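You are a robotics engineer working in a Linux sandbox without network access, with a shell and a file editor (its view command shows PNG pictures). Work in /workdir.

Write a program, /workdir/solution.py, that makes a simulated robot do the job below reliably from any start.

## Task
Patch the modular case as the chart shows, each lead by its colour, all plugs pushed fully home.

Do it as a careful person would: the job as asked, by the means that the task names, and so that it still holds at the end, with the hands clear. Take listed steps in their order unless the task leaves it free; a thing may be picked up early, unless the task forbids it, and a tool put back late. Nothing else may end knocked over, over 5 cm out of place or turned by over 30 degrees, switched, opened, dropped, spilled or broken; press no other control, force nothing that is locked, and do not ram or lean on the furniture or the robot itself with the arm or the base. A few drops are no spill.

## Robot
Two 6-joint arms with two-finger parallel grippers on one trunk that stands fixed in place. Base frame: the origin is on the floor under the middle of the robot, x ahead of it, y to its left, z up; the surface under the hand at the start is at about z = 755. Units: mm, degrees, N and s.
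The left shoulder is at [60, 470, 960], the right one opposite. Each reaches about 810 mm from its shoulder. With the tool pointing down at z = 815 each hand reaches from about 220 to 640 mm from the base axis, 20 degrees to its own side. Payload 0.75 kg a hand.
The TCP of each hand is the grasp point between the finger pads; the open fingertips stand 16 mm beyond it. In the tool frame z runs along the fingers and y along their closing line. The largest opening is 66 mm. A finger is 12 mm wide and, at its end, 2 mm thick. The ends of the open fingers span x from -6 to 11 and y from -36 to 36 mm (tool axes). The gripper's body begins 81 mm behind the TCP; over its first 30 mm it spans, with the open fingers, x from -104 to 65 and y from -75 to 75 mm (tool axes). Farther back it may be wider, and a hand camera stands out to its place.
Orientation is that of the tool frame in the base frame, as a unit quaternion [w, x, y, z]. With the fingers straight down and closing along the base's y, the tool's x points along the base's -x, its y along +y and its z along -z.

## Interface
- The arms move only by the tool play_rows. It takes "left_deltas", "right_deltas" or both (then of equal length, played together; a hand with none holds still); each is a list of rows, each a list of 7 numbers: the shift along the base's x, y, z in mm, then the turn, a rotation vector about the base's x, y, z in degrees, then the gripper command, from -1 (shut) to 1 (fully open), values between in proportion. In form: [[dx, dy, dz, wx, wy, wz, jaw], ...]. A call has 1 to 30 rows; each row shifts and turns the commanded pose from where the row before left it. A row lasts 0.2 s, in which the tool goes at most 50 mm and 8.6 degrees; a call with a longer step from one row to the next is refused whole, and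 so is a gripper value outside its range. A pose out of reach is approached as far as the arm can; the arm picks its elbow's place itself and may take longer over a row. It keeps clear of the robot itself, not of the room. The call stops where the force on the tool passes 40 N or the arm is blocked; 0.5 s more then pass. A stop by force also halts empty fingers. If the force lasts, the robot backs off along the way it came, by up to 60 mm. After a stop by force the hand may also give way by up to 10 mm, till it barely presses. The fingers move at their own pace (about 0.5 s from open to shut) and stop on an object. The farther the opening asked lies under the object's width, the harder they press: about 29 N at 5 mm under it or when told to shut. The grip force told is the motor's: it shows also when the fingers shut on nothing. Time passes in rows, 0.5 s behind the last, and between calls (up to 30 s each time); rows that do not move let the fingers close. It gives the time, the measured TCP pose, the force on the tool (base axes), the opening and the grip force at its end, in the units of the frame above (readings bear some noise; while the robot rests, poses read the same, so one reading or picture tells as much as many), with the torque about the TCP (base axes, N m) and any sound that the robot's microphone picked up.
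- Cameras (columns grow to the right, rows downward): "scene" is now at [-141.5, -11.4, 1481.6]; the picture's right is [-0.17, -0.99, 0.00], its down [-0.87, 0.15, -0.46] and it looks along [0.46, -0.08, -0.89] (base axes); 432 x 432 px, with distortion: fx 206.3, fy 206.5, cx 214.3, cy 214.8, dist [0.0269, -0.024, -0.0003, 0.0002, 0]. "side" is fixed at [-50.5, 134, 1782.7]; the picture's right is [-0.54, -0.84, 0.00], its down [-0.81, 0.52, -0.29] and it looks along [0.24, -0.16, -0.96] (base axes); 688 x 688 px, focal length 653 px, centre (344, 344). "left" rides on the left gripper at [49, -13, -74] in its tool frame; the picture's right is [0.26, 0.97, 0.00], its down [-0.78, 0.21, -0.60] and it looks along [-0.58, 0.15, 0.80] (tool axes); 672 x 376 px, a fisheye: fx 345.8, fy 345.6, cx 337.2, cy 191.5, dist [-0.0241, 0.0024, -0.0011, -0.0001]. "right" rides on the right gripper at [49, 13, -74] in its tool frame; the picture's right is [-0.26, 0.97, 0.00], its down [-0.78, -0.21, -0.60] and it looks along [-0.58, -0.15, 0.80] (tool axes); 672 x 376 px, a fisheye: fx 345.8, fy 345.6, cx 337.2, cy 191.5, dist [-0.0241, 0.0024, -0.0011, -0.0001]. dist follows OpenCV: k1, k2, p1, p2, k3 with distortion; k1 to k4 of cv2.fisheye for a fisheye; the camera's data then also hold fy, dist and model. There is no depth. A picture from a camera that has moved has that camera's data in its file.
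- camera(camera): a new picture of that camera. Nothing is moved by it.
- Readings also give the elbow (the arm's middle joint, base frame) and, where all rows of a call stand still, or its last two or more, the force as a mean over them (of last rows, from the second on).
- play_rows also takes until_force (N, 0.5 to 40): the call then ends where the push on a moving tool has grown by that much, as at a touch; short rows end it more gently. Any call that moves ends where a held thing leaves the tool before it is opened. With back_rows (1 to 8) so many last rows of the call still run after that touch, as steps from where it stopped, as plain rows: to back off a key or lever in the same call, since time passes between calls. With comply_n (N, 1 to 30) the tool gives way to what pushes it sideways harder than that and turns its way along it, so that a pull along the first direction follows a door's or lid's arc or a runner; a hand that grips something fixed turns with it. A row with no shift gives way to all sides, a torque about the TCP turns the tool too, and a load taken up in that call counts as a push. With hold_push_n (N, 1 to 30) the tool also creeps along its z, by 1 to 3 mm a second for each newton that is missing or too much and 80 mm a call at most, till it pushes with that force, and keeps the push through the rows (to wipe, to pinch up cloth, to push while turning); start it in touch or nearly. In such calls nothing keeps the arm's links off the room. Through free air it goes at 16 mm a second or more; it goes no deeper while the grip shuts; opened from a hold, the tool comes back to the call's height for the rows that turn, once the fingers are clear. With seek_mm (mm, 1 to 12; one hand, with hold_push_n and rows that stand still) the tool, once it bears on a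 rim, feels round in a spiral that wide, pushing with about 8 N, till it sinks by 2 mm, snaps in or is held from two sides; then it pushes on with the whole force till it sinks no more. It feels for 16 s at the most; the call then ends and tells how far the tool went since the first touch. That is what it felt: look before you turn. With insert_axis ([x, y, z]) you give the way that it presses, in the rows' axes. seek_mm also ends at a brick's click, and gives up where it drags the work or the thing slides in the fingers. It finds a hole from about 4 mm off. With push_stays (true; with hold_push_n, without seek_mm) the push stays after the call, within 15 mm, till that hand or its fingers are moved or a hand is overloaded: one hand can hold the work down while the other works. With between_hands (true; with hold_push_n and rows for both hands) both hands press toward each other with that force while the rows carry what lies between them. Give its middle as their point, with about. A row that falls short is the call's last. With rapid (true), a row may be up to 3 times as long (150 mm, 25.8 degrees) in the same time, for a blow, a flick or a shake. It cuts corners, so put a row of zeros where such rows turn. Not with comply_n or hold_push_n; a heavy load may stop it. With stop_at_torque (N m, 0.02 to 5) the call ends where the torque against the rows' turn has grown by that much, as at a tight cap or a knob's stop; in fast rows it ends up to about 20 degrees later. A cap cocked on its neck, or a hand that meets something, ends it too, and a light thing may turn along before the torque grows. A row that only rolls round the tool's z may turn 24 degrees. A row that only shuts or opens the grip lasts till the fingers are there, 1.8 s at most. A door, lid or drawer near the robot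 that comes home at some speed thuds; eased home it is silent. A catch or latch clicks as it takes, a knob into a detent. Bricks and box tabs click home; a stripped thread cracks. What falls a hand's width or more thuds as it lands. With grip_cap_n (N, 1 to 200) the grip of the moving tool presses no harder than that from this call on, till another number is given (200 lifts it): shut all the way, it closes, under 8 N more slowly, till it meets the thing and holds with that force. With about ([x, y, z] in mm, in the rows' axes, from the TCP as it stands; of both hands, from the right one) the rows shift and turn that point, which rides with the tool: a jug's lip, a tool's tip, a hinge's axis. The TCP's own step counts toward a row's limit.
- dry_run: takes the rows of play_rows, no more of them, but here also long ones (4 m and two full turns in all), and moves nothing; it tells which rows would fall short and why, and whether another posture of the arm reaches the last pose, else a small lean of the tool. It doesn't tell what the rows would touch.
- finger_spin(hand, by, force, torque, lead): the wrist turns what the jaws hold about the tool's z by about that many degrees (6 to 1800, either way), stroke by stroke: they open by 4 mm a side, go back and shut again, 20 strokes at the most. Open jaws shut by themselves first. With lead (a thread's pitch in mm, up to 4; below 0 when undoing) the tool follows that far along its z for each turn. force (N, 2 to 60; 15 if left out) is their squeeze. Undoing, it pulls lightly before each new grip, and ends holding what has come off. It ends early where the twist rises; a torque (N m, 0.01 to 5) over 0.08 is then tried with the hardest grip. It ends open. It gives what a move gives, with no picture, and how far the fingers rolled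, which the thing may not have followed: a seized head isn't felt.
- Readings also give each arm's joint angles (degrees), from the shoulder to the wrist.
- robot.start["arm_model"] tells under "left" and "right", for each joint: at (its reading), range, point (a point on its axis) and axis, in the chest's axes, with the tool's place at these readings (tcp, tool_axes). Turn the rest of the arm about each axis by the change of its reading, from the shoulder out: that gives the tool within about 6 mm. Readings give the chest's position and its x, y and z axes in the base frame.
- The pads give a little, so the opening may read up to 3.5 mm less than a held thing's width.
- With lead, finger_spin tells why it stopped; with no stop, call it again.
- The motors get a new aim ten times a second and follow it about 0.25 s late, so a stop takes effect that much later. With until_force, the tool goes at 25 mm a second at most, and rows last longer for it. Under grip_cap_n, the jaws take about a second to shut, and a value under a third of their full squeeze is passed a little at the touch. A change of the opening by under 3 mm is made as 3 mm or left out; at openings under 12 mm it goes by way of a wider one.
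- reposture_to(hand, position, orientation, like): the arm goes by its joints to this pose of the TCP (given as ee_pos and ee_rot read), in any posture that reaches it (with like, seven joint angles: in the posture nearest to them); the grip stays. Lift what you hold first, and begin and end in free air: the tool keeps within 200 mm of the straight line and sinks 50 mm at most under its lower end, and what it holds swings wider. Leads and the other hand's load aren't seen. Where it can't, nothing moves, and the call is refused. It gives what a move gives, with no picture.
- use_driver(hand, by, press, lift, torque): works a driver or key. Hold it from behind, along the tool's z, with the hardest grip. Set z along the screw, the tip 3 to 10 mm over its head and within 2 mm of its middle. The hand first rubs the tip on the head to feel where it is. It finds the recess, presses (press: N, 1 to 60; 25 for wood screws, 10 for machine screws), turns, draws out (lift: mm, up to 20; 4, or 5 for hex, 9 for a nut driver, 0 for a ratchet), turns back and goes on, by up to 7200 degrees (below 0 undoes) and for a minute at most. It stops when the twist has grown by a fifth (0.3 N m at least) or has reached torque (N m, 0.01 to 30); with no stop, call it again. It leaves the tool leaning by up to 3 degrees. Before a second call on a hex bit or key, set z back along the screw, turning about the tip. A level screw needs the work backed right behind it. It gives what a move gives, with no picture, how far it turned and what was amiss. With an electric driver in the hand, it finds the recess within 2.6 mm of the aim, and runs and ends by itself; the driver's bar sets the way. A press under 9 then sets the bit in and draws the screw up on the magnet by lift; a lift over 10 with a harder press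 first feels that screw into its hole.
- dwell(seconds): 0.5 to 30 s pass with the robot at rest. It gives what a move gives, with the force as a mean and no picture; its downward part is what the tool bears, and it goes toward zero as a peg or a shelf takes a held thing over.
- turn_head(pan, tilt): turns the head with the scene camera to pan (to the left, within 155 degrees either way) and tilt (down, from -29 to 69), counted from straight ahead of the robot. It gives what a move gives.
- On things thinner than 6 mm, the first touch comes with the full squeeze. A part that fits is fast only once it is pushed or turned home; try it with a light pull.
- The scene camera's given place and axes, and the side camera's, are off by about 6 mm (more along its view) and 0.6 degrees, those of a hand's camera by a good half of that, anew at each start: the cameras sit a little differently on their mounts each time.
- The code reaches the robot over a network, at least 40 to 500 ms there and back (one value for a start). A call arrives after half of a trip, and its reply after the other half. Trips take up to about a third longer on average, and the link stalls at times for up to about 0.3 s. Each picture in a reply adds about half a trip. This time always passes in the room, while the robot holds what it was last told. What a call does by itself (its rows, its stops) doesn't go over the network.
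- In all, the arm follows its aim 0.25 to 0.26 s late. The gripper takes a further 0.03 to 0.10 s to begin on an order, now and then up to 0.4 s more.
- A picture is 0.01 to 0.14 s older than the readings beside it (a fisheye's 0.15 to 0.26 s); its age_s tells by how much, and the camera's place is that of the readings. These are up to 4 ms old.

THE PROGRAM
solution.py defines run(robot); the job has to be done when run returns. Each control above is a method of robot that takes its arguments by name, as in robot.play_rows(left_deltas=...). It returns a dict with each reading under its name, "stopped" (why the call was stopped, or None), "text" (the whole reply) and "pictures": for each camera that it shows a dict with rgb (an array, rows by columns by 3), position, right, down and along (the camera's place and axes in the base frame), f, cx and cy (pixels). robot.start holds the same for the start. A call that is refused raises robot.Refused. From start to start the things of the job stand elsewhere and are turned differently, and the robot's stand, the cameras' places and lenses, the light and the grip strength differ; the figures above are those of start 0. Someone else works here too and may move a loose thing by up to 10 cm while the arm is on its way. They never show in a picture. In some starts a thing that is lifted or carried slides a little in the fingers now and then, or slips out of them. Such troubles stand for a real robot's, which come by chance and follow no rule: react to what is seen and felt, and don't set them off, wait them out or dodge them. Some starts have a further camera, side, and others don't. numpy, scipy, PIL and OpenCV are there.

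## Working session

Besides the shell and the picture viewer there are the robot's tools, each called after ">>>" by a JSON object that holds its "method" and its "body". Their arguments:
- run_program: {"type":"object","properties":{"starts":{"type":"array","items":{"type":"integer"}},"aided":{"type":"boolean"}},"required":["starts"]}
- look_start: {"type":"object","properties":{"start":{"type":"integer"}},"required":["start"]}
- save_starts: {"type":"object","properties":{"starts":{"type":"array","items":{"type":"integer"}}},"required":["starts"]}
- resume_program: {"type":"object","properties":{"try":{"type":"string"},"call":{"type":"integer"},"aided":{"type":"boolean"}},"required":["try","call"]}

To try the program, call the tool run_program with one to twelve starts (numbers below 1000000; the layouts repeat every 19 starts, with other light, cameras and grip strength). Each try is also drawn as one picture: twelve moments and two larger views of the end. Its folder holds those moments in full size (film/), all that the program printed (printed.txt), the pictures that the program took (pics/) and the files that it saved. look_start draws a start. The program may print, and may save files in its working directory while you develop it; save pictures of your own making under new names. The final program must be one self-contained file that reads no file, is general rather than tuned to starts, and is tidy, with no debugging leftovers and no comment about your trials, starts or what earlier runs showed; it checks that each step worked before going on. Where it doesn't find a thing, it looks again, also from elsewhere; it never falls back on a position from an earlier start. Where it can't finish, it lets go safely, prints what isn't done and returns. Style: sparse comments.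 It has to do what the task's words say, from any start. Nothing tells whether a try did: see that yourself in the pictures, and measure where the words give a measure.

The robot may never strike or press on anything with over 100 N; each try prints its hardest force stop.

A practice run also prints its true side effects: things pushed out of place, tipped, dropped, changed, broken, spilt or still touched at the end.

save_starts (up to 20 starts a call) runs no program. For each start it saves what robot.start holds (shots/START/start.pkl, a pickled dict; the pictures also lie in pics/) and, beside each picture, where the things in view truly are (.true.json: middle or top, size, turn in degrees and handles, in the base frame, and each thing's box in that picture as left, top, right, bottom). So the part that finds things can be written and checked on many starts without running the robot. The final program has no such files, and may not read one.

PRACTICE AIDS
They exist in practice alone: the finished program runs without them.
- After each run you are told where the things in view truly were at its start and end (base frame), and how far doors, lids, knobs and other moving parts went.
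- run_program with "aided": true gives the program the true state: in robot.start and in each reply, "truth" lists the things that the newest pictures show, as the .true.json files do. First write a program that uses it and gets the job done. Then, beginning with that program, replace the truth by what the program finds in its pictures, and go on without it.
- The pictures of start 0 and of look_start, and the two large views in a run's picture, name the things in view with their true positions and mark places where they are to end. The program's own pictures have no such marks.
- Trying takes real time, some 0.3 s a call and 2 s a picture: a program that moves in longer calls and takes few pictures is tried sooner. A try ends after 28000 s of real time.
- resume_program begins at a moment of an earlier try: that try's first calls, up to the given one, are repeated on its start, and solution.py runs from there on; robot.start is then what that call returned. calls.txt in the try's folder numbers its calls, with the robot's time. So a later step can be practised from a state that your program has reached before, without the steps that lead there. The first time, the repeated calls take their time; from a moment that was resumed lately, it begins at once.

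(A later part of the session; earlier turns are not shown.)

```bash
cd /workdir && cat src/e_chart.py src/f_site.py && sed -n 1,400p src/g_job.py
```

```text
# The chart's frame: origin amid its two rows of dots, x up the sheet, y to the left, z toward the reader.
DOTS = {(row, col): np.array([47.0 * (row - 0.5), 47.5 * (3.5 - col), 0]) for row, col in JACKS}
DOT_RADIUS = 9.2
CHART_BEHIND_CASE = pose(turn([0, -68, 0]), [138, 0, 54])
CHART_HALF_WIDTH, CHART_TOP = 212.0, 180.0


def fit_chart(sights, case):
    guess = case @ CHART_BEHIND_CASE
    dots = np.array(list(DOTS.values()))
    sights = sorted(sights, key=lambda s: -s[0].sample(s[0].project(apply(guess, dots))[None], s[1])[..., 3].sum())
    sights = [s for arm in {s[0].arm for s in sights} for s in [s for s in sights if s[0].arm is arm][:3]]
    around = np.radians(np.arange(22.5, 360, 45))
    ring = np.stack([np.cos(around), np.sin(around), 0 * around], 1)
    spread = np.array([6, 12, 9, 2.3, 1.2, 0.9])

    def rate(z, tolerance):
        steps, band_mm = z * spread, np.clip(tolerance, 1.2, 5)
        rims = [(dots[:, None] + ring * (DOT_RADIUS + k * band_mm)).reshape(-1, 3) for k in (-1, 1)]
        rims = [apply(guess, rim @ turn(steps[:, 3:]).transpose(0, 2, 1) + steps[:, None, :3]) for rim in rims]
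        scores = []
        for view, image in sights:
            inner, outer = (view.sample(view.project(rim), image) for rim in rims)
            strong, seen = np.linalg.norm((inner - outer)[..., :3], axis=-1), inner[..., 3] * outer[..., 3]
            scores.append((seen * strong / (strong + 0.2)).sum(1) / (seen.sum(1) + 10))
        return np.mean(scores, 0)

    step = search(rate, spread * [1, 1, 0.5, 0.5, 0.3, 1], first=2500, size=120, seeds=2, rounds=10)[1] * spread
    return guess @ pose(turn(step[3:]), step[:3])


def read_chart(views, case):
    """The chart's frame, and the jacks whose dots bear each colour."""
    sights = [(view, features(view)) for view in views]
    chart = fit_chart(sights, case)

    def median_look(points):
        looks = np.concatenate([view.sample(view.project(apply(chart, points))[None], image)[0] for view, image in sights])
        looks = looks[looks[:, 3] > 0.99]
        return np.median(looks[:, :3], 0) if len(looks) >= len(points) else np.full(3, np.nan)

    disc = np.array([[x, y, 0] for x in range(-6, 7, 2) for y in range(-6, 7, 2) if np.hypot(x, y) < 7])
    paper = {key: median_look(dot + np.array([[x, y, 0] for x in (0, 8, 14) for y in (-17, -14, 14, 17)]))
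             for key, dot in DOTS.items()}
    cast = np.nanmean(list(paper.values()), 0)[1:]
    marked = {}
    for key, dot in DOTS.items():
        look = median_look(dot + disc)
        if np.isfinite(look + paper[key]).all():
            colour = colour_named(look[1:] - cast)
            if colour != "white" or look[0] > paper[key][0] - 0.25:
                marked.setdefault(colour, []).append(key)
    return chart, marked


DESK_HEIGHT = 755.0
PLATFORM_EDGE, PLATFORM_TOP, PLATFORM_UNDERSIDE = 177.0, 833.0, 773.0


def box_points(x, y, z, step=12):
    axes = [np.linspace(low, high, max(2, int((high - low) / step) + 1)) for low, high in (x, y, z)]
    points = np.stack(np.meshgrid(*axes), -1).reshape(-1, 3)
    return points[((points == points.min(0)) | (points == points.max(0))).any(1)]


def box_distance(points, x, y, z):
    low, high = np.array([x, y, z]).T
    over = np.maximum(low - points, points - high)
    return np.linalg.norm(np.maximum(over, 0), axis=1) + np.minimum(over.max(1), 0)


HAND_BODY = np.r_[box_points((-29, 21), (-75, 75), (-145, -81)), box_points((-104, -45), (-25, 25), (-150, -105)),
                  box_points((-38, 38), (-38, 38), (-240, -145), 25)]
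CAMERA_BODY = box_points((-15, 16), (-14, 14), (-14, 13))
FINGER_BODY = np.linspace(FINGER[[0, 1, 4, 5]], FINGER[[2, 3, 6, 7]], 9).reshape(-1, 3)


def hand_points(arm, T, opening):
    finger = FINGER_BODY + [0, opening / 2, 0]
    return apply(T, np.r_[finger, finger * [1, -1, 1], CAMERA_BODY + arm.mount[:3, 3], HAND_BODY])


class Site:
    """What stands around the hands: desk, platform, case, chart and the plugs already seated."""

    def __init__(self, panel):
        self.panel, self.chart = panel, panel.T @ CHART_BEHIND_CASE
        self.seated = {}

    @property
    def desk(self):
        return self.panel.T[2, 3] - CASE_HEIGHT

    def at(self, x, y, z):
        return apply(self.panel.T, [x, y, z])

    def local(self, point):
        return apply(inv(self.panel.T), point)

    def level_at(self, point):
        """The height of the surface under a point."""
        x, y, _ = self.local(point)
        if point[0] < PLATFORM_EDGE + 10:
            return PLATFORM_TOP
        return self.panel.T[2, 3] if PANEL_X[0] < x < PANEL_X[1] and abs(y) < PANEL_Y else self.desk

    def clearance(self, points, but=None):
        """Distance of the points from everything but the surface that they work on."""
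        local = self.local(points)
        gaps = [box_distance(points, (-400, PLATFORM_EDGE), (-700, 700), (PLATFORM_UNDERSIDE, PLATFORM_TOP)),
                box_distance(local, (PANEL_X[0], PANEL_X[1] + 10), (-PANEL_Y, PANEL_Y), (-CASE_HEIGHT, 3)),
                box_distance(apply(inv(self.chart), points), (-130, CHART_TOP), (-CHART_HALF_WIDTH, CHART_HALF_WIDTH), (-40, 0)),
                points[:, 2] - self.desk]
        gaps = [g[2 * len(FINGER_BODY):] for g in gaps] + [g[:2 * len(FINGER_BODY)] + 12 for g in gaps]
        for key in self.seated.keys() - {but}:
            off = local - JACKS[key]
            gaps.append(np.hypot(np.hypot(off[:, 0], off[:, 1]), np.maximum(off[:, 2] - 42, 0)) - BODY_RADIUS + 6)
        return min(g.min() for g in gaps)

    def passable(self, arm, T):
        """Whether the hand's straight way to a pose keeps well clear of everything."""
        route = arm.route(T)
        return min(self.clearance(hand_points(arm, route(s), FULL_OPENING)) for s in np.linspace(0, 1, 16)) > 18

    def merit(self, arm, T, opening, but=None):
        """How much room there is at a pose, for the hand and in the joints; below 0 if there is none."""
        q = arm.chain.posture(T)
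        if q is None:
            return -100.0
        return min(self.clearance(hand_points(arm, T, opening), but), (590 - arm.chain.stretch(T)) * 0.6,
                   q[4] - 8, 165 - abs(q[5]), 20)


PICK_TILT = -25.0
SLANTS = (25.0, 33.0, 41.0)  # of a plug in the fingers; the more, the farther the arm reaches with it
HANG_HEIGHT, CARRY_HEIGHT = 1165.0, 70.0
HANG_AZIMUTHS = (80, 35, 130)
PLUMB = 9.0  # a hanging plug that leans less than this is taken as upright
HOME_DEPTH, PARKED_DEPTH = 30.0, 16.0
GOOD_GRIP = held_guess(SLANTS[0])
ON_SHOULDER = held_guess(SLANTS[0], 9.8, 31.1)  # a plug with the fingertips on the top of its body
PAD = np.array([0.0, 0.0, 12.0])
HOLDING_WIDTH = 10.5
# Looks at the panel, as the left arm takes them: azimuth, tilt, offset from the middle, height.
VANTAGES = ((0, -5, 0, 220), (0, -20, 80, 190), (0, 15, 60, 190), (-70, 28, 30, 160), (-80, 0, 0, 170),
            (-80, -20, 60, 180), (-45, -10, 60, 190), (45, -25, 80, 170), (90, -25, 90, 170))


def gripping(R, point):
    return pose(R, point - R @ PAD)


def watching(R, point, height):
    """The tool's pose with its camera so high over a point, which it sees past the fingertips."""
    sight = R @ unit([-0.42, 0, 0.9])
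    return pose(R, point + sight * height / sight[2] - R @ [49, 0, -74])


def over(mouth, height, plug, azimuth):
    """The tool's pose with its plug upright and the tip so high over a jack."""
    R = facing(azimuth, slant_of(plug))
    R = turn(np.degrees(np.cross(R @ plug.axis, -UP))) @ R
    return pose(R, mouth + UP * height - R @ plug.tip)


def behind(mouth, azimuth, distance):
    """The tool's pose so far back from where it holds a seated plug."""
    T = over(mouth, -HOME_DEPTH, GOOD_GRIP, azimuth)
    return shifted(T, -T[:3, 2] * distance)


def taking(plug, R, side, back=0.0, aside=0.0):
    """The tool's pose at a hanging plug, or so far short of it; set off to a side, it lets the cord pass the hand's body."""
    ahead = unit(np.cross(R[:, 1], UP))
    across = np.cross(ahead, UP) * (13 * side + aside * (side or 1))
    return shifted(gripping(R, plug.centre - 3 * plug.axis), ahead * (1.5 - back) + across)


def patching_order(marked):
    """Hands that come from the front tip loops backward: none should then lie over a jack that is still to be plugged."""
    def covered(order):
        return sum(row * (min(c for _, c in marked[first]) <= col <= max(c for _, c in marked[first]))
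                   for first, later in itertools.combinations(order, 2) for row, col in marked[later])
    return min(itertools.permutations(marked), key=covered)


class Job:
    def __init__(self, robot):
        self.rig = Rig(robot)
        self.arms = self.rig.arms
        self.marked, self.loose, self.held, self.sights = {}, {}, {}, {}
        self.snapped, self.home, self.case_checked = set(), set(), False
        self.panel = self.site = self.calibration = self.colour = self.turns = None

    # Getting to know the place

    def withdraw(self, *arms):
        self.rig.move({arm: pose(facing(-arm.sign * 40, 10), [230, arm.sign * 330, 1050]) for arm in arms})

    def find_case(self):
        for head in (None, (0, 60), (25, 55), (-25, 55), (0, 45)):
            if head:
                self.rig.act("turn_head", pan=head[0], tilt=head[1])
            view = self.rig.picture("scene")
            score, T = find_case(view, DESK_HEIGHT + CASE_HEIGHT)
            self.note("far", score)
            if score > 0.62:
                return Panel(T, view)
        raise Setback("the case was not found")

    def panel_vantage(self, arm, azimuth, tilt, y, height):
        """A pose close to the one described that the arm reaches and from which it sees enough jacks."""
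        jacks, hidden = apply(self.panel.T, list(JACKS.values())), finger_mask(arm.lens)
        for lean, aside in itertools.product((0, 12, 24), range(y, y + 120, 20)):
            R = turn([-arm.sign * lean, 0, 0]) @ facing(arm.sign * azimuth, tilt)
            T = watching(R, self.site.at(5, arm.sign * aside, 0), height)
            T[2, 3] = max(T[2, 3], self.panel.T[2, 3] + 80)
            pixels = arm.lens.project(jacks, T @ arm.mount)
            seen = arm.lens.inside(pixels, 15) & (arm.lens.sample(pixels[None], hidden)[0] == 0)
            if seen.sum() >= 8 and self.site.merit(arm, T, FULL_OPENING) > 6:
                return T
        return None

    def calibrate(self, arm, views):
        """Shows the panel to the arm's camera from many postures; gives how many views were of use."""
        used, unused = 0, []
        for vantage in VANTAGES:
            T = self.panel_vantage(arm, *vantage)
            if T is None:
                continue
            self.rig.move({arm: T})
            views.append(self.rig.look(arm))
            if self.panel.register(views[-1]) and self.calibration.add(views[-1]):
                used += 1
            else:
                unused.append(views[-1])
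        for view in views:
            self.calibration.predict(view)
        self.panel.learn([view for view in views if self.panel.register(view)][:9])
        for view in unused if used else ():
            self.calibration.predict(view)
            used += (self.panel.register(view) or self.panel.locate(view, 8) >= 10) and self.calibration.add(view)
        for view in views:
            self.calibration.predict(view)
        arm.cast = self.panel.cast([view for view in views if view.arm is arm])
        self.note("calibrated", arm.side, used, len(unused), len(views), arm.bias)
        return used

    def study_chart(self, views):
        """Reads the chart, looking at it again from nearer until it agrees with itself and with the leads at hand."""
        for tilt in (30, 40, None):
            for view in views:
                self.calibration.predict(view)
            self.site.chart, marked = read_chart(views, self.panel.T)
            self.marked = {colour: keys for colour, keys in marked.items() if len(keys) == 2}
            at_hand = {colour for colour, plugs in self.loose.items() if len(plugs) >= 2}
            self.note("chart", marked, at_hand)
            if tilt is None or self.marked == marked and at_hand <= marked.keys():
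                return
            for arm in self.arms:
                T = pose(facing(-arm.sign * 25, tilt), self.site.at(-30, arm.sign * (3 * tilt - 30), 120))
                if self.site.merit(arm, T, FULL_OPENING) > 0:
                    self.rig.move({arm: T})
                    views.append(self.rig.look(arm))
                    self.withdraw(arm)

    def prepare(self):
        self.withdraw(*self.arms)
        self.panel = self.find_case()
        self.site, self.calibration = Site(self.panel), Calibration(self.panel, self.arms)
        views, self.loose = [], {}
        for arm in sorted(self.arms, key=lambda arm: norm(arm.chain.shoulder - self.panel.T[:3, 3])):
            if self.calibrate(arm, views) < 4:
                raise Setback("the panel was not seen well enough")
            self.survey(arm, PALETTE, *next(self.lookouts(arm)))
        self.study_chart(views)
        if not self.marked:
            raise Setback("the chart could not be read")

    def follow_case(self, view):
        """Finds the panel in a view, wherever it is, and takes note if the case has moved."""
        view.T, view.slack = view.expected, (15.0, 4.0)
        if not (self.panel.locate(view) or self.panel.register(view)):
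            return False
        self.calibration.predict(known := copy.copy(view))
        self.note("case", gap(view.T, known.T))
        if self.calibration.add(view):
            return True
        self.calibration.loosen(known.T @ inv(view.T) @ self.panel.T)
        return bool(self.panel.locate(known)) and self.calibration.add(known)

    def check_case(self):
        """Makes sure of where the case is, by a free hand's camera if there is one."""
        free = [arm for arm in self.arms if arm not in self.held]
        for _ in range(2):
            for arm in free:
                arm.opening, found = FULL_OPENING, False
                for azimuth, tilt, y in ((-30, 10, 40), (-60, 0, 60), (0, -5, 80)):
                    T = self.panel_vantage(arm, azimuth, tilt, y + 70 * len(self.held), 260)
                    if not found and T is not None:
                        self.rig.move({arm: T})
                        found = self.follow_case(self.rig.look(arm))
                self.withdraw(arm)
                if found:
                    return True
            if not free:
                self.meet(azimuth=45)
                if any(self.follow_case(self.rig.look(arm)) for arm in self.arms):
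                    return True
            self.calibration.loosen(self.find_case().T)
        return False

    # Picking a plug up

    def lookouts(self, arm):
        """Poses from which an arm looks for leads, with the place that each shows; the likeliest comes first."""
        site, s = self.site, arm.sign
        yield pose(facing(s * 90, PICK_TILT), site.at(50, s * 310, 125)), site.at(45, s * 280, 0)
        spots = [site.at(x, s * y, 0) for x, y in ((-20, 370), (130, 370), (110, 240), (-40, 220), (-20, 70))]
        for spot in spots + [np.array([120.0, s * y, 0]) for y in (60, 220)]:
            spot[2] = site.level_at(spot)
            poses = [watching(facing(s * azimuth, -15), spot, 230) for azimuth in (-70, -20, 90, 40)]
            T = next((T for T in poses if site.merit(arm, T, FULL_OPENING) > 10 and site.passable(arm, T)), None)
            if T is not None:
                yield T, spot

    def survey(self, arm, colours, T, spot, leeway=0.0):
        """Notes the plugs that lie around a place."""
        arm.opening = FULL_OPENING
        self.rig.move({arm: T})
        view = self.rig.look(arm)
        self.withdraw(arm)
        levels = {self.site.level_at(spot + [x, y, 0]) for x in (-90, 0, 90) for y in (-60, 0, 60)}
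        for colour, level in itertools.product(colours, levels):
            found = lying_plugs(view, colour, level, spot, 200, leeway)
            self.loose.setdefault(colour, []).extend(p for p in found if self.site.level_at(p.centre) == level)

    def pick_pose(self, plug, lean, height=0.0):
        """A positive lean takes the hand's body away from the robot."""
        R = turn(plug.axis * np.copysign(1, plug.axis[1]) * lean) @ facing(bearing(plug.axis) + 180, PICK_TILT)
        return gripping(R, plug.centre - 2 * plug.axis + UP * height)

    def leans(self, arm, plug):
        """How much room there is to take a lying plug, for each lean that leaves any."""
        rooms = {lean: min(self.site.merit(arm, self.pick_pose(plug, lean, height), 28) for height in (0, 65))
                 for lean in (0, 8, 16, 24, -8, -16, -24)}
        return {lean: room for lean, room in rooms.items() if room > 0.5}

    def picks(self, colour):
        """The ends of the likeliest lead of a colour that can be taken, each with an arm; the easiest comes first."""
        plugs = self.loose.get(colour, [])
        best = max(plugs, key=lambda p: p.score - norm(p.centre - self.panel.T[:3, 3]) / 2000, default=None)
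        ends = [p for p in plugs if norm(p.centre - best.centre) < 300 and p.score > best.score - 0.1]
        options = [(arm, p, leans) for p in ends for arm in self.arms if (leans := self.leans(arm, p))]
        return sorted(options, key=lambda option: -option[2].get(0, 0) - option[1].score)

    def search(self, colour):
        for count in (1, None):
            for arm in self.arms:
                for lookout in itertools.islice(self.lookouts(arm), count):
                    self.loose[colour] = []
                    self.survey(arm, [colour], *lookout, leeway=0.15)
                    if self.picks(colour):
                        return
        raise Setback("the lead was not found where a hand can take it")

    def hover(self, colour):
        """Brings a hand over an end of the lead; gives the arm, the plug and the lean that clears the robot's body."""
        if not self.picks(colour):
            self.search(colour)
        options = self.picks(colour)
        del self.loose[colour]
        for arm, plug, leans in options:
            least = min(leans, key=abs)
            T, arm.opening = self.pick_pose(plug, least, 130), 28
            if not self.site.passable(arm, T):
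                continue
            self.rig.move({arm: T})
            for lean, allowed in [*((lean, 0) for lean in leans), (least, 5)]:
                if self.rig.shortfall(arm, self.pick_pose(plug, lean, allowed - 5)) <= allowed:
                    return arm, plug, lean
            self.withdraw(arm)
        raise Setback("the lead lies where no hand gets at it")

    def fetch(self, colour):
        rig, (arm, plug, lean) = self.rig, self.hover(colour)
        level = self.site.level_at(plug.centre)
        for height, reach in ((60, 25), (22, 15)):
            rig.settle(arm, self.pick_pose(plug, lean, height), within=4)
            found = lying_plugs(rig.look(arm), colour, level, plug.centre, reach, SHADE)
            found = [p for p in found if angle(p.axis, plug.axis) < 40]
            if not found:
                raise Setback("the plug is no longer where it was seen")
            plug = found[0]
        self.note("lying", arm, colour, plug, lean)
        for height in (9, 4, 1.5, 0):
            rig.move({arm: self.pick_pose(plug, lean, height)}, speed=8)
        self.grip(arm, plug)
        rig.move({arm: self.pick_pose(plug, lean, 45)}, speed=15)
        self.measure(arm)

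    def grip(self, arm, plug):
        self.rig.jaws(arm, 0)
        if arm.width < HOLDING_WIDTH:
            raise Setback("the fingers missed the plug")
        self.held[arm], self.sights[arm] = plug.moved(inv(arm.T)), []

    def release(self, arm):
        self.held.pop(arm, None)
        self.rig.jaws(arm, 26)

    def measure(self, arm, place=3.0, degrees=6.0, doubt=0.05):
        """Finds how the plug sits in the fingers, by earlier pictures too unless it has clearly slid; gives the view."""
        view = self.rig.look(arm)
        sight = held_sight(view)
        plug = held_plug([sight], self.held[arm], place, degrees)
        if plug.score < 0.55:
            guesses = (held_guess(20), held_guess(50), held_guess(25, 5, 22))
            plug = best_of([plug] + [held_plug([sight], guess, 6, 12) for guess in guesses])
        sights = self.sights[arm][-3:] + [sight]
        self.note("alone", plug)
        if len(sights) > 1:
            joint = held_plug(sights, self.held[arm], 1.5, 3)
            plug, sights = (joint, sights) if sight.rate(joint) > plug.score - doubt else (plug, [sight])
        self.note("held", arm, plug, len(sights), sight.rate(plug))
        self.held[arm], self.sights[arm] = plug, sights
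        if arm.width < HOLDING_WIDTH or plug.score < 0.33:
            raise Setback("the plug is not seen in the fingers")
        return view

    def pivot(self, arm):
        """Swings the plug toward the fingers' direction by leaning its pin on the case's cheek."""
        rig, out, slant, extra = self.rig, self.panel.T[:3, 1] * arm.sign, self.slant_for(arm), 4.0
        for _ in range(3):
            plug = self.held[arm]
            start = slant_of(plug)
            if start < slant + 7:
                return
            hinge = plug.centre + plug.axis * ((PAD - plug.centre) @ plug.axis)
            length = norm(plug.tip - hinge) - PIN_RADIUS
            ball = self.site.at(45, arm.sign * (PANEL_Y + PIN_RADIUS), -24)

            def leaning(share, back):
                tilt = min(start - slant, 15) * (1 - share)
                swing = np.radians(start + (slant - start) * share - tilt)
                R = facing(bearing(out), tilt)
                return pose(R, ball + (length * np.sin(swing) + back) * out + length * np.cos(swing) * UP - R @ hinge)

            if (arm.T[:3, 3] - ball) @ out < 40:
                rig.shift(arm, UP * max(HANG_HEIGHT - 40 - arm.T[2, 3], 0), speed=15)
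                rig.move({arm: shifted(leaning(0, 70), UP * 300 - self.panel.T[:3, 0] * 40)}, speed=20)
            rig.move({arm: shifted(leaning(0, 20), UP * 15)}, speed=20)
            rig.settle(arm, leaning(0, 5), within=2, speed=10)
            rig.follow({arm: [leaning(share, -extra) for share in np.linspace(0, 1, 10)]}, free=False)
            rig.shift(arm, out * 35 + UP * 15, speed=12)
            axis = held_guess(slant).axis
            self.held[arm], self.sights[arm] = Plug(hinge + axis * ((plug.centre - hinge) @ plug.axis), axis), []
            self.measure(arm, 4, 10)
            extra += np.clip(0.4 * (slant_of(self.held[arm]) - slant), 0, 4)

    def put_down(self, arm):
        """Lets a hand's end of the lead go without a fall: it then hangs from the other hand or lies on something."""
        rig, other = self.rig, self.rig.other(arm)
        if other in self.held:
            self.meet()
            rig.shift(other, UP * 170, speed=15)
        elif not self.placed():
            T = pose(facing(arm.sign * 90, PICK_TILT), self.site.at(20, arm.sign * 400, 300))
            rig.move({arm: shifted(arm.T, UP * max(T[2, 3] - arm.T[2, 3], 0))}, speed=15)
            rig.move({arm: T}, speed=20)
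            rig.move({arm: pose(T[:3, :3], self.site.at(60, arm.sign * 270, 50 - CASE_HEIGHT))}, speed=15)
        else:
            rig.shift(arm, UP * (self.site.level_at(arm.T[:3, 3]) + 70 - arm.T[2, 3]), speed=10)
        self.release(arm)
        self.leave(arm)

    # Taking the hanging end

    def plumb_line(self):
        """Where a lead is hung: a point level with the hand that holds it."""
        return np.array([min(145, self.panel.T[0, 3] - 165), 0, HANG_HEIGHT])

    def station(self, holder, azimuth=HANG_AZIMUTHS[0]):
        R = facing(-holder.sign * azimuth, slant_of(self.held[holder]))
        return pose(R, self.plumb_line() + 55 * unit(R[:, 0] * [1, 1, 0]) - [0, 4 * holder.sign, 0])

    def meet(self, azimuth=70):
        x = self.plumb_line()[0]
        self.rig.move({arm: pose(facing(-arm.sign * azimuth, 26), [x, arm.sign * 90, 960]) for arm in self.arms}, speed=15)

    def hang(self, holder):
        """Lifts the lead by its one end and lets the other end hang before the free hand."""
        rig, s, x = self.rig, holder.sign, self.plumb_line()[0]
        taker = rig.other(holder)
        taker.opening = FULL_OPENING
        goals = {taker: pose(facing(s * 80, 28), [x - 20, -s * 130, 960])}
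        if wrapped(bearing(-holder.T[:3, 0]) * s) > -5:
            spot = holder.T[:2, 3] + [-20, s * 60]
            rig.move({holder: pose(facing(s * 90, 0), [*spot, max(900, holder.T[2, 3])])}, speed=20)
            rig.move({holder: pose(facing(s * 60, -10), [*spot, HANG_HEIGHT])}, speed=25, eased=True)
            rig.move(goals | {holder: pose(facing(-s * 20, 15), [x - 10, s * 230, HANG_HEIGHT])}, eased=True)
            goals = {}
        else:
            rig.shift(holder, UP * (HANG_HEIGHT - holder.T[2, 3]), speed=15)
        rig.move({holder: self.station(holder)}, eased=True)
        if goals:
            rig.move(goals)

    def await_hanging(self, taker, centre):
        plug = None
        for _ in range(10):
            view = self.rig.look(taker)
            before, plug = plug, hanging_plug(view, self.colour, centre, 70)
            self.note("hanging", taker, self.colour, plug, plug.centre - centre)
            if before and min(plug.score, before.score) > FOUND:
                sway = plug.centre - before.centre
                if norm(np.cross(sway, unit(plug.centre - view.eye))) < 1.3 and norm(sway) < 9:
                    return plug
            self.rig.act("dwell", seconds=0.9)
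        return None

    def way_to(self, taker, plug, side):
        """The tool's axes for taking a hanging plug, and the side to set it off to; None if the hand has no room."""
        slant, kink, azimuth = self.slant_for(taker) + 2, angle(plug.axis, -UP), -taker.sign * 80
        if kink < PLUMB:
            return facing(azimuth, slant, 9 * side), side
        bend = turn(unit(np.cross(-UP, plug.axis)) * kink)
        cord = plug.centre - 45 * plug.axis + np.outer(range(0, 200, 5), UP)

        def room(R, side):
            T = taking(plug, R, side)
```

```bash
cd /workdir && sed -n 400,820p src/g_job.py; cat src/z_run.py
```

```text
            T = taking(plug, R, side)
            gaps = np.linalg.norm(hand_points(taker, T, FULL_OPENING)[:, None] - cord, axis=2)
            merits = [self.site.merit(taker, taking(plug, R, side, back), FULL_OPENING) for back in (0, 67)]
            return min(gaps.min() - 8, *merits, 10)

        # A hand that comes aslant keeps the cord on the holder's side of it.
        ways = [(bend @ facing(azimuth + off, slant, 9 * side), side)
                for off in range(-45, 46, 15) for side in (0, -1, 1) if off * side <= 15]
        ways = [(room(R, side) - 3 * abs(side) - angle(R[:, 1], facing(azimuth)[:, 1]) / 25, R, side) for R, side in ways]
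        merit, R, side = max(ways, key=lambda way: way[0])
        return (R, side) if merit > -2 else None

    def offer(self, holder, taker):
        """Turns the hanging lead until the free hand has a way to its plug; gives the plug and that way."""
        for azimuth in itertools.islice(self.turns, len(HANG_AZIMUTHS)):
            T = self.station(holder, azimuth)
            if norm(gap(T, holder.T)[3:]) > 10:
                self.rig.move({holder: T}, speed=10, spin=3, eased=True)
            centre = holder.T[:3, 3] - 55 * unit(holder.T[:3, 0] * [1, 1, 0]) - 255 * UP
            plug = self.await_hanging(taker, centre)
            way = plug and self.way_to(taker, plug, int(np.copysign(1, (centre - plug.centre)[0] * taker.sign)))
            self.note("way", way and (turn_of(way[0] @ facing(-taker.sign * 80, 27).T), way[1]))
            if way:
                return plug, way
        raise Setback("the hanging plug was not seen at rest where the hand can take it")

    def take_hanging(self, taker):
        rig, holder, colour = self.rig, self.rig.other(taker), self.colour
        plug, way = self.offer(holder, taker)
        bent = angle(plug.axis, -UP) >= PLUMB

        def refit(sights, *spread):
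            return fit_plug(sights, plug, hanging_spread(plug, sights[-1].view.eye, *spread), first=6000, size=200, seeds=3)

        sights = []
        for back, aside in ((67, 42), (43, -5)):
            rig.move({taker: taking(plug, *way, back, aside)}, speed=15)
            sights.append(Sight(rig.look(taker), colour))
            plug = refit(sights, 4, 8, 3, 4)
            plug = best_of([plug, refit(sights[-1:], 3, 4, 2, 3)])
            self.note("near", taker, colour, plug)
        if plug.score < FOUND:
            raise Setback("the hanging plug was lost from sight")
        rig.move({taker: taking(plug, *way, 24, 7)}, speed=10)
        for _ in range(3):
            rig.settle(taker, taking(plug, *way), within=1.5, speed=6)
            plug = refit([Sight(rig.look(taker), colour)], 4, 4, 3, 3)
            miss = gap(taking(plug, *way), taker.T)[:3] @ taker.T[:3, :3]
            self.note("there", taker, colour, plug, plug.moved(inv(taker.T)).centre, miss)
            if plug.score < FOUND or norm(miss * [1, 0.3, 1]) < 3.5:
                break
        self.grip(taker, plug)
        if bent:
            # Turning upright at once would hook the cord over the hand's body.
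            rig.move({taker: shifted(taking(plug, *way, 80), UP * 45)}, speed=12)
        self.meet()
        self.measure(taker, 4, 8)
        self.measure(holder)

    # Plugging in

    def approaches(self, arm, key, plug=None):
        """The ways for an arm to plug a jack, as merit and azimuth; the best comes first."""
        plug, mouth = plug or self.held.get(arm, GOOD_GRIP), self.panel.jack(key)
        cords = [bearing(self.panel.jack(end) - mouth) for end in self.placed() if end != key]

        def merit(azimuth):
            room = self.site.merit(arm, over(mouth, -HOME_DEPTH, plug, azimuth), 26, key)
            over_cord = any(abs(wrapped(cord - azimuth)) > 120 for cord in cords)
            return room - (abs(azimuth + arm.sign * 50) / 20 + 6 * over_cord) * np.clip(room / 10, 0, 1)
        return sorted(((merit(azimuth), azimuth) for azimuth in -arm.sign * np.arange(10, 125, 10)), reverse=True)

    def ease(self, arm, key, plug=None):
        return self.approaches(arm, key, plug)[0][0]

    def berth(self, arm, key, grips):
        """The jack to plug, and the grip for it: the one asked for, or else a free one nearby where the other arm takes over."""
        taken, other = self.site.seated.keys() | self.marked[self.colour], self.rig.other(arm)
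        plans = sorted(itertools.product([key, *(JACKS.keys() - taken)], grips),
                       key=lambda plan: 32 * (plan[0] != key) + norm(JACKS[plan[0]] - JACKS[key]) + 4 * slant_of(plan[1]))
        for jack, grip in plans:
            if self.ease(arm, jack, grip) > 2 and (jack == key or self.ease(other, jack, GOOD_GRIP) > 2):
                return jack, grip
        raise Setback("no jack is within reach")

    def slant_for(self, arm):
        """The slant at which an arm is to hold its end of the lead, allowing for getting a little less."""
        key = min(self.marked[self.colour], key=lambda key: arm.sign * key[1])
        return slant_of(self.berth(arm, key, [held_guess(slant - 4) for slant in SLANTS])[1]) + 4

    def azimuth_for(self, arm, key, pressing=True):
        """The best way to a jack; for pressing, one at which the robot lets the hand do so fully."""
        ways = self.approaches(arm, key)
        ways = [way for way in ways if way[0] > min(ways[0][0] - 1, 4)]
        for _, azimuth in ways if pressing else ():
            if not self.rig.shortfall(arm, over(self.panel.jack(key), -HOME_DEPTH - 3, ON_SHOULDER, azimuth), push=29):
                return azimuth
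        return ways[0][1]

    def sight_jack(self, view, key):
        """Where a jack is by the readings of the arm that took the view; None if the panel isn't seen where it was."""
        view.slack = (1.5, 0.3)
        found = self.panel.locate(view, 5)
        self.note("panel", found, apply(view.expected @ inv(view.T), self.panel.jack(key)) - self.panel.jack(key))
        return apply(view.expected @ inv(view.T), self.panel.jack(key)) if found else None

    def push(self, arm, plug, mouth, azimuth, deepest, force, hardest):
        """Pushes a plug down its jack, harder where it sticks; True if it snapped home."""
        rig, rig.heard = self.rig, ""

        def depth():
            return mouth[2] - apply(arm.T, plug.tip)[2]

        def aim_at(deep, push):
            return rig.follow({arm: [over(mouth, -deep, plug, azimuth)] * 2}, free=False, push=push)

        with contextlib.suppress(Setback):
            while force <= hardest and depth() < deepest and "snap" not in rig.heard:
                before = depth()
                if not aim_at(before + 3, force):
                    break
                self.note("push", round(before + 3), force, apply(arm.T, plug.tip) - mouth, arm.force, rig.heard)
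                force += 3 * (depth() - before < 2)
            if deepest >= PARKED_DEPTH:
                aim_at(depth(), 0)
        return "snap" in rig.heard

    def enter(self, arm, key, azimuth):
        """Brings the pin into a jack; gives where the jack is by the arm's readings."""
        rig = self.rig

        def lower(height, **options):
            rig.move({arm: over(mouth, height, self.held[arm], azimuth)}, **options)
            return apply(arm.T, self.held[arm].tip) - mouth

        view = self.measure(arm, 2, 4)
        mouth = self.sight_jack(view, key)
        seen = mouth is not None or self.follow_case(view)
        mouth = self.panel.jack(key) if mouth is None else mouth
        for height in (30, 10):
            lower(height, speed=12)
            nearer = self.sight_jack(self.measure(arm, 2, 3, doubt=0.12), key)
            if nearer is not None:
                mouth, seen = nearer, True
        if not (seen or self.case_checked):
            raise Setback("the panel is not seen where it was")
        for height in (6, 3, 2, 1.5, 1, 1):
            if norm(lower(height)[:2]) < 0.6 and height < 4:
                break
        if lower(-6, speed=3, free=False)[2] < -1.5:
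            self.push(arm, self.held[arm], mouth, azimuth, 11, 2, 5)
        self.measure(arm, 2, 3, doubt=0.12)
        miss = apply(arm.T, self.held[arm].tip) - mouth
        self.note("entered", miss)
        if miss[2] > -7 or norm(miss[:2]) > 4:
            raise Setback("the pin did not go into its jack")
        return mouth

    def insert(self, arm, key):
        """Puts the held plug into a jack, and presses it home if it belongs there and this arm can."""
        rig, jack, other = self.rig, self.panel.jack(key), self.rig.other(arm)
        home = key in self.marked[self.colour] and self.ease(arm, key, GOOD_GRIP) > 2
        azimuth, tip = self.azimuth_for(arm, key, home), apply(arm.T, self.held[arm].tip) - jack
        self.note("insert", arm.side, key, azimuth, self.ease(arm, key), home)
        height = CARRY_HEIGHT if norm(tip[:2]) > 65 else np.clip(tip[2], 30, CARRY_HEIGHT)
        if tip[2] < height - 15 and other not in self.held:
            rig.shift(arm, UP * (height - tip[2]), speed=15)
        goals = {arm: over(jack, height, self.held[arm], azimuth)}
        if other in self.held:
            goals[other] = pose(facing(-other.sign * 65, 26), [self.panel.T[0, 3] - 125, jack[1] + other.sign * 150, 915])
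        rig.move(goals, speed=20)
        mouth = self.enter(arm, key, azimuth)
        plug, self.site.seated[key] = self.held.pop(arm), self.colour
        if self.push(arm, plug, mouth, azimuth, *((HOME_DEPTH + 5, 5, 11) if home else (PARKED_DEPTH, 2, 5))):
            self.snapped.add(key)
        self.release(arm)
        if home:
            rig.move({arm: behind(mouth, azimuth, 50)}, speed=10)
            self.press_home(arm, key, azimuth)
        else:
            rig.shift(arm, -arm.T[:3, 2] * 40, speed=10)
        self.leave(arm)

    def leave(self, arm):
        self.rig.shift(arm, -arm.T[:3, 2] * 130, speed=20)
        self.withdraw(arm)

    # Plugs that stand in jacks

    def visit(self, arm, key):
        """Brings the open fingers from the front to just behind the plug in a jack; gives the azimuth."""
        azimuth, arm.opening = self.azimuth_for(arm, key), 26
        T = behind(self.panel.jack(key), azimuth, 50)
        front = -unit(T[:3, 2] * [1, 1, 0]) * 60
        self.rig.move({arm: shifted(T, front + UP * 140)})
        self.rig.move({arm: shifted(T, front + UP * 25)}, speed=20)
        self.rig.move({arm: T}, speed=12)
        return azimuth

    def inspect(self, arm, key, depth):
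        """Where a jack is by the arm's readings, and how deep its plug is seen to sit (None: not seen)."""
        view, jack, colour = self.rig.look(arm), self.panel.jack(key), self.site.seated[key]
        mouth = self.sight_jack(view, key)
        plug = standing_plug(view, colour, jack, depth)
        self.note("standing", arm, colour, plug, plug.tip - jack)
        if mouth is None:
            if plug.score < FOUND and not self.case_checked:
                raise Setback("the panel is not seen where it was")
            mouth = np.r_[plug.centre[:2], jack[2]] if plug.score > FOUND else jack
        return mouth, (jack[2] - plug.tip[2] if plug.score > FOUND else None)

    def forget(self, key):
        self.site.seated.pop(key, None)
        self.snapped.discard(key)
        self.home.discard(key)

    def press_home(self, arm, key, azimuth):
        """Presses on the plug's shoulder, with the fingers shut round its neck, until it is heard and seen to be home."""
        rig = self.rig
        for presses in range(4):
            mouth, depth = self.inspect(arm, key, 26)
            if depth is not None and depth < HOME_DEPTH - 3:
                self.snapped.discard(key)
            if key in self.snapped or presses == 3 and (depth or 0) > HOME_DEPTH - 1.5:
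                self.home.add(key)
                return
            if presses == 3:
                raise Setback("the plug did not go home")
            T = over(mouth, 3 - (depth or PARKED_DEPTH + 4), ON_SHOULDER, azimuth)
            rig.move({arm: shifted(T, UP * 5)}, speed=8)
            rig.settle(arm, T, speed=8, tries=2)
            rig.jaws(arm, 0)
            self.note("neck", arm.width, gap(arm.T, T))
            if arm.width < 0.5:
                self.forget(key)
                raise Setback("the plug is not in its jack")
            if self.push(arm, ON_SHOULDER, mouth, azimuth, HOME_DEPTH + 8, 8, 29):
                self.snapped.add(key)
            self.release(arm)
            rig.move({arm: behind(mouth, azimuth, 50)}, speed=10)

    def unplug(self, arm, key):
        rig, azimuth = self.rig, self.visit(arm, key)
        expected = HOME_DEPTH if key in self.snapped else PARKED_DEPTH
        mouth, depth = self.inspect(arm, key, expected)
        T = over(mouth, -(depth or expected), GOOD_GRIP, azimuth)
        for back in (10, 3, 0):
            rig.move({arm: shifted(T, -T[:3, 2] * back)}, speed=8)
        if depth is None:
            self.forget(key)
        self.grip(arm, GOOD_GRIP.moved(T))
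        plug = self.held.pop(arm)
        if (depth or expected) > HOME_DEPTH - 6:
            self.work_loose(arm, key, mouth, azimuth)
            T = over(mouth, apply(arm.T, GOOD_GRIP.tip)[2] - mouth[2], GOOD_GRIP, azimuth)
        for lift in (8, 16, 26):
            rig.move({arm: shifted(T, UP * lift)}, speed=5, free=False)
        self.forget(key)
        self.held[arm] = plug
        rig.move({arm: over(mouth, 30, GOOD_GRIP, azimuth)}, speed=10)
        self.measure(arm)

    def work_loose(self, arm, key, mouth, azimuth):
        """Draws a plug out of its jack's spring, twisting it to and fro so that it doesn't bind."""
        self.snapped.discard(key)
        self.home.discard(key)
        for stroke in range(16):
            height = apply(arm.T, GOOD_GRIP.tip)[2] - mouth[2]
            if height > -12:
                return
            T = over(mouth, height + 1, GOOD_GRIP, azimuth + 10 * (-1) ** stroke)
            self.rig.move({arm: T}, free=False, push=-6 - 1.2 * stroke)
            self.note("pull", stroke, apply(arm.T, GOOD_GRIP.tip) - mouth, arm.force)
        raise Setback("the plug does not come out of its jack")

    def review(self):
        """Looks along the panel from the front; a plug that is not seen to be home no longer counts as such."""
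        seen = {}
        for arm, columns in zip(self.arms, ((0.5, 2), (6.5, 5, 3.5))):
            arm.opening = FULL_OPENING
            for column in columns:
                spot = self.site.at(-30, 140 - 40 * column, 0)
                poses = [behind(spot, -arm.sign * azimuth, 110) for azimuth in (20, 35, 50, 70)]
                T = next((T for T in poses if self.site.merit(arm, T, FULL_OPENING) > 4), None)
                if T is None:
                    continue
                self.rig.move({arm: T})
                view = self.rig.look(arm)
                self.sight_jack(view, (0, 0))
                for key in self.home:
                    if abs(key[1] - column) < 2.6:
                        plug = standing_plug(view, self.site.seated[key], self.panel.jack(key), 27)
                        seen[key] = best_of([plug, seen.get(key, plug)])
            self.leave(arm)
        self.note("review", {key: (round(p.score, 2), round(self.panel.T[2, 3] - p.tip[2], 1)) for key, p in sorted(seen.items())})
        self.home = {key for key, plug in seen.items() if plug.score > FOUND and self.site.local(plug.tip)[2] < 3 - HOME_DEPTH}

    # One lead

    def placed(self):
        return [key for key, colour in self.site.seated.items() if colour == self.colour]

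    def handiest(self, keys):
        """The arm that best reaches these jacks, with the lead's loop ahead of it rather than under it."""
        middle = np.mean([JACKS[key][1] for key in self.marked[self.colour]])
        return max(self.arms, key=lambda arm: min(*(self.ease(arm, key, GOOD_GRIP) for key in keys), 6)
                   + np.sign(arm.sign * (JACKS[keys[0]][1] - middle)))

    def ill_held(self, arm):
        plug = self.held[arm]
        return plug.score < 0.4 or not 8 < slant_of(plug) < 50 or not 4 < plug.centre[2] < 23

    def advance(self, keys):
        """Takes the next step for the lead in hand, by where its two ends are."""
        placed = self.placed()
        parked = [key for key in placed if key not in keys]
        todo = sorted((key for key in keys if key not in placed), key=lambda key: key[1])
        holders = [arm for arm in self.arms if arm in self.held]
        loose = 2 - len(holders) - len(placed)
        if loose == 2:
            self.fetch(self.colour)
        elif loose == 1 and holders:
            self.pivot(holders[0])
            self.hang(holders[0])
            self.take_hanging(self.rig.other(holders[0]))
        elif loose == 1:
            self.unplug(self.handiest(placed), placed[0])
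        elif len(holders) == 2 and any(map(self.ill_held, holders)):
            self.put_down(max(holders, key=self.ill_held))
            raise Setback("a plug sat badly in the fingers")
        elif holders:
            if len(holders) < len(todo):
                todo = [max(todo, key=lambda key: (self.ease(holders[0], key) > 2, norm(JACKS[key] - JACKS[parked[0]])))]
            arm, key = min(zip(holders, todo), key=lambda plan: self.ease(*plan))
            self.insert(arm, self.berth(arm, key, [self.held[arm]])[0])
        elif parked:
            self.unplug(self.handiest(parked[:1] + todo[:1]), parked[0])
        else:
            key = next(key for key in keys if key not in self.home)
            arm = self.handiest([key])
            self.press_home(arm, key, self.visit(arm, key))
            self.leave(arm)

    def recover(self):
        """Gets the hands into free air, and finds out what they still hold and where the case is."""
        rig = self.rig
        for arm in self.arms:
            if arm.load.any():
                rig.move({arm: arm.T}, free=False)
            if arm not in self.held or arm.width < HOLDING_WIDTH:
                self.release(arm)
            rise = self.panel.T[2, 3] + CARRY_HEIGHT + 55 - arm.T[2, 3]
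            if rise > 10:
                rig.shift(arm, UP * rise, speed=10)
        for arm in self.arms:
            if arm not in self.held:
                self.withdraw(arm)
        self.case_checked = self.check_case()
        for arm in list(self.held):
            try:
                self.measure(arm, 4, 8)
            except Setback:
                self.put_down(arm)

    def patch(self, colour):
        self.colour, keys, setbacks, shaken = colour, self.marked[colour], 0, False
        self.turns = itertools.cycle(HANG_AZIMUTHS)
        for _ in range(40):
            if self.home.issuperset(keys) or setbacks > 7:
                break
            self.note("state", colour, keys)
            try:
                if shaken:
                    self.recover()
                self.advance(keys)
                shaken = self.case_checked = False
            except Setback as setback:
                print(f"{colour} lead: {setback}")
                setbacks, shaken = setbacks + 1, True
        if shaken or self.held:
            self.let_go()
        self.note("done", colour)

    def let_go(self):
        for arm in self.arms:
            with contextlib.suppress(Setback):
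                if arm in self.held:
                    self.put_down(arm)
                else:
                    self.release(arm)
                    self.leave(arm)
        self.held.clear()

    def undone(self):
        return [colour for colour in patching_order(self.marked) if not self.home.issuperset(self.marked[colour])]

    def patch_all(self):
        for colour in self.undone():
            self.patch(colour)

    def attempt(self, step, tries=1):
        for _ in range(tries):
            try:
                step()
                return True
            except (Setback, ArithmeticError, LookupError, ValueError) as trouble:
                print(f"{step.__name__}: {trouble}")
                self.let_go()
        return False

    def work(self):
        if not self.attempt(self.prepare, tries=3):
            return "Not done: the case or its chart could not be made out; nothing is patched."
        for step in (self.patch_all, self.review, self.patch_all):
            self.attempt(step)
        if self.undone():
            return f"Not done: the {', '.join(self.undone())} lead is not seen to be home."
        return f"Patched and seen to be home: {', '.join(self.marked)}."


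def run(robot):
    print(Job(robot).work())
```

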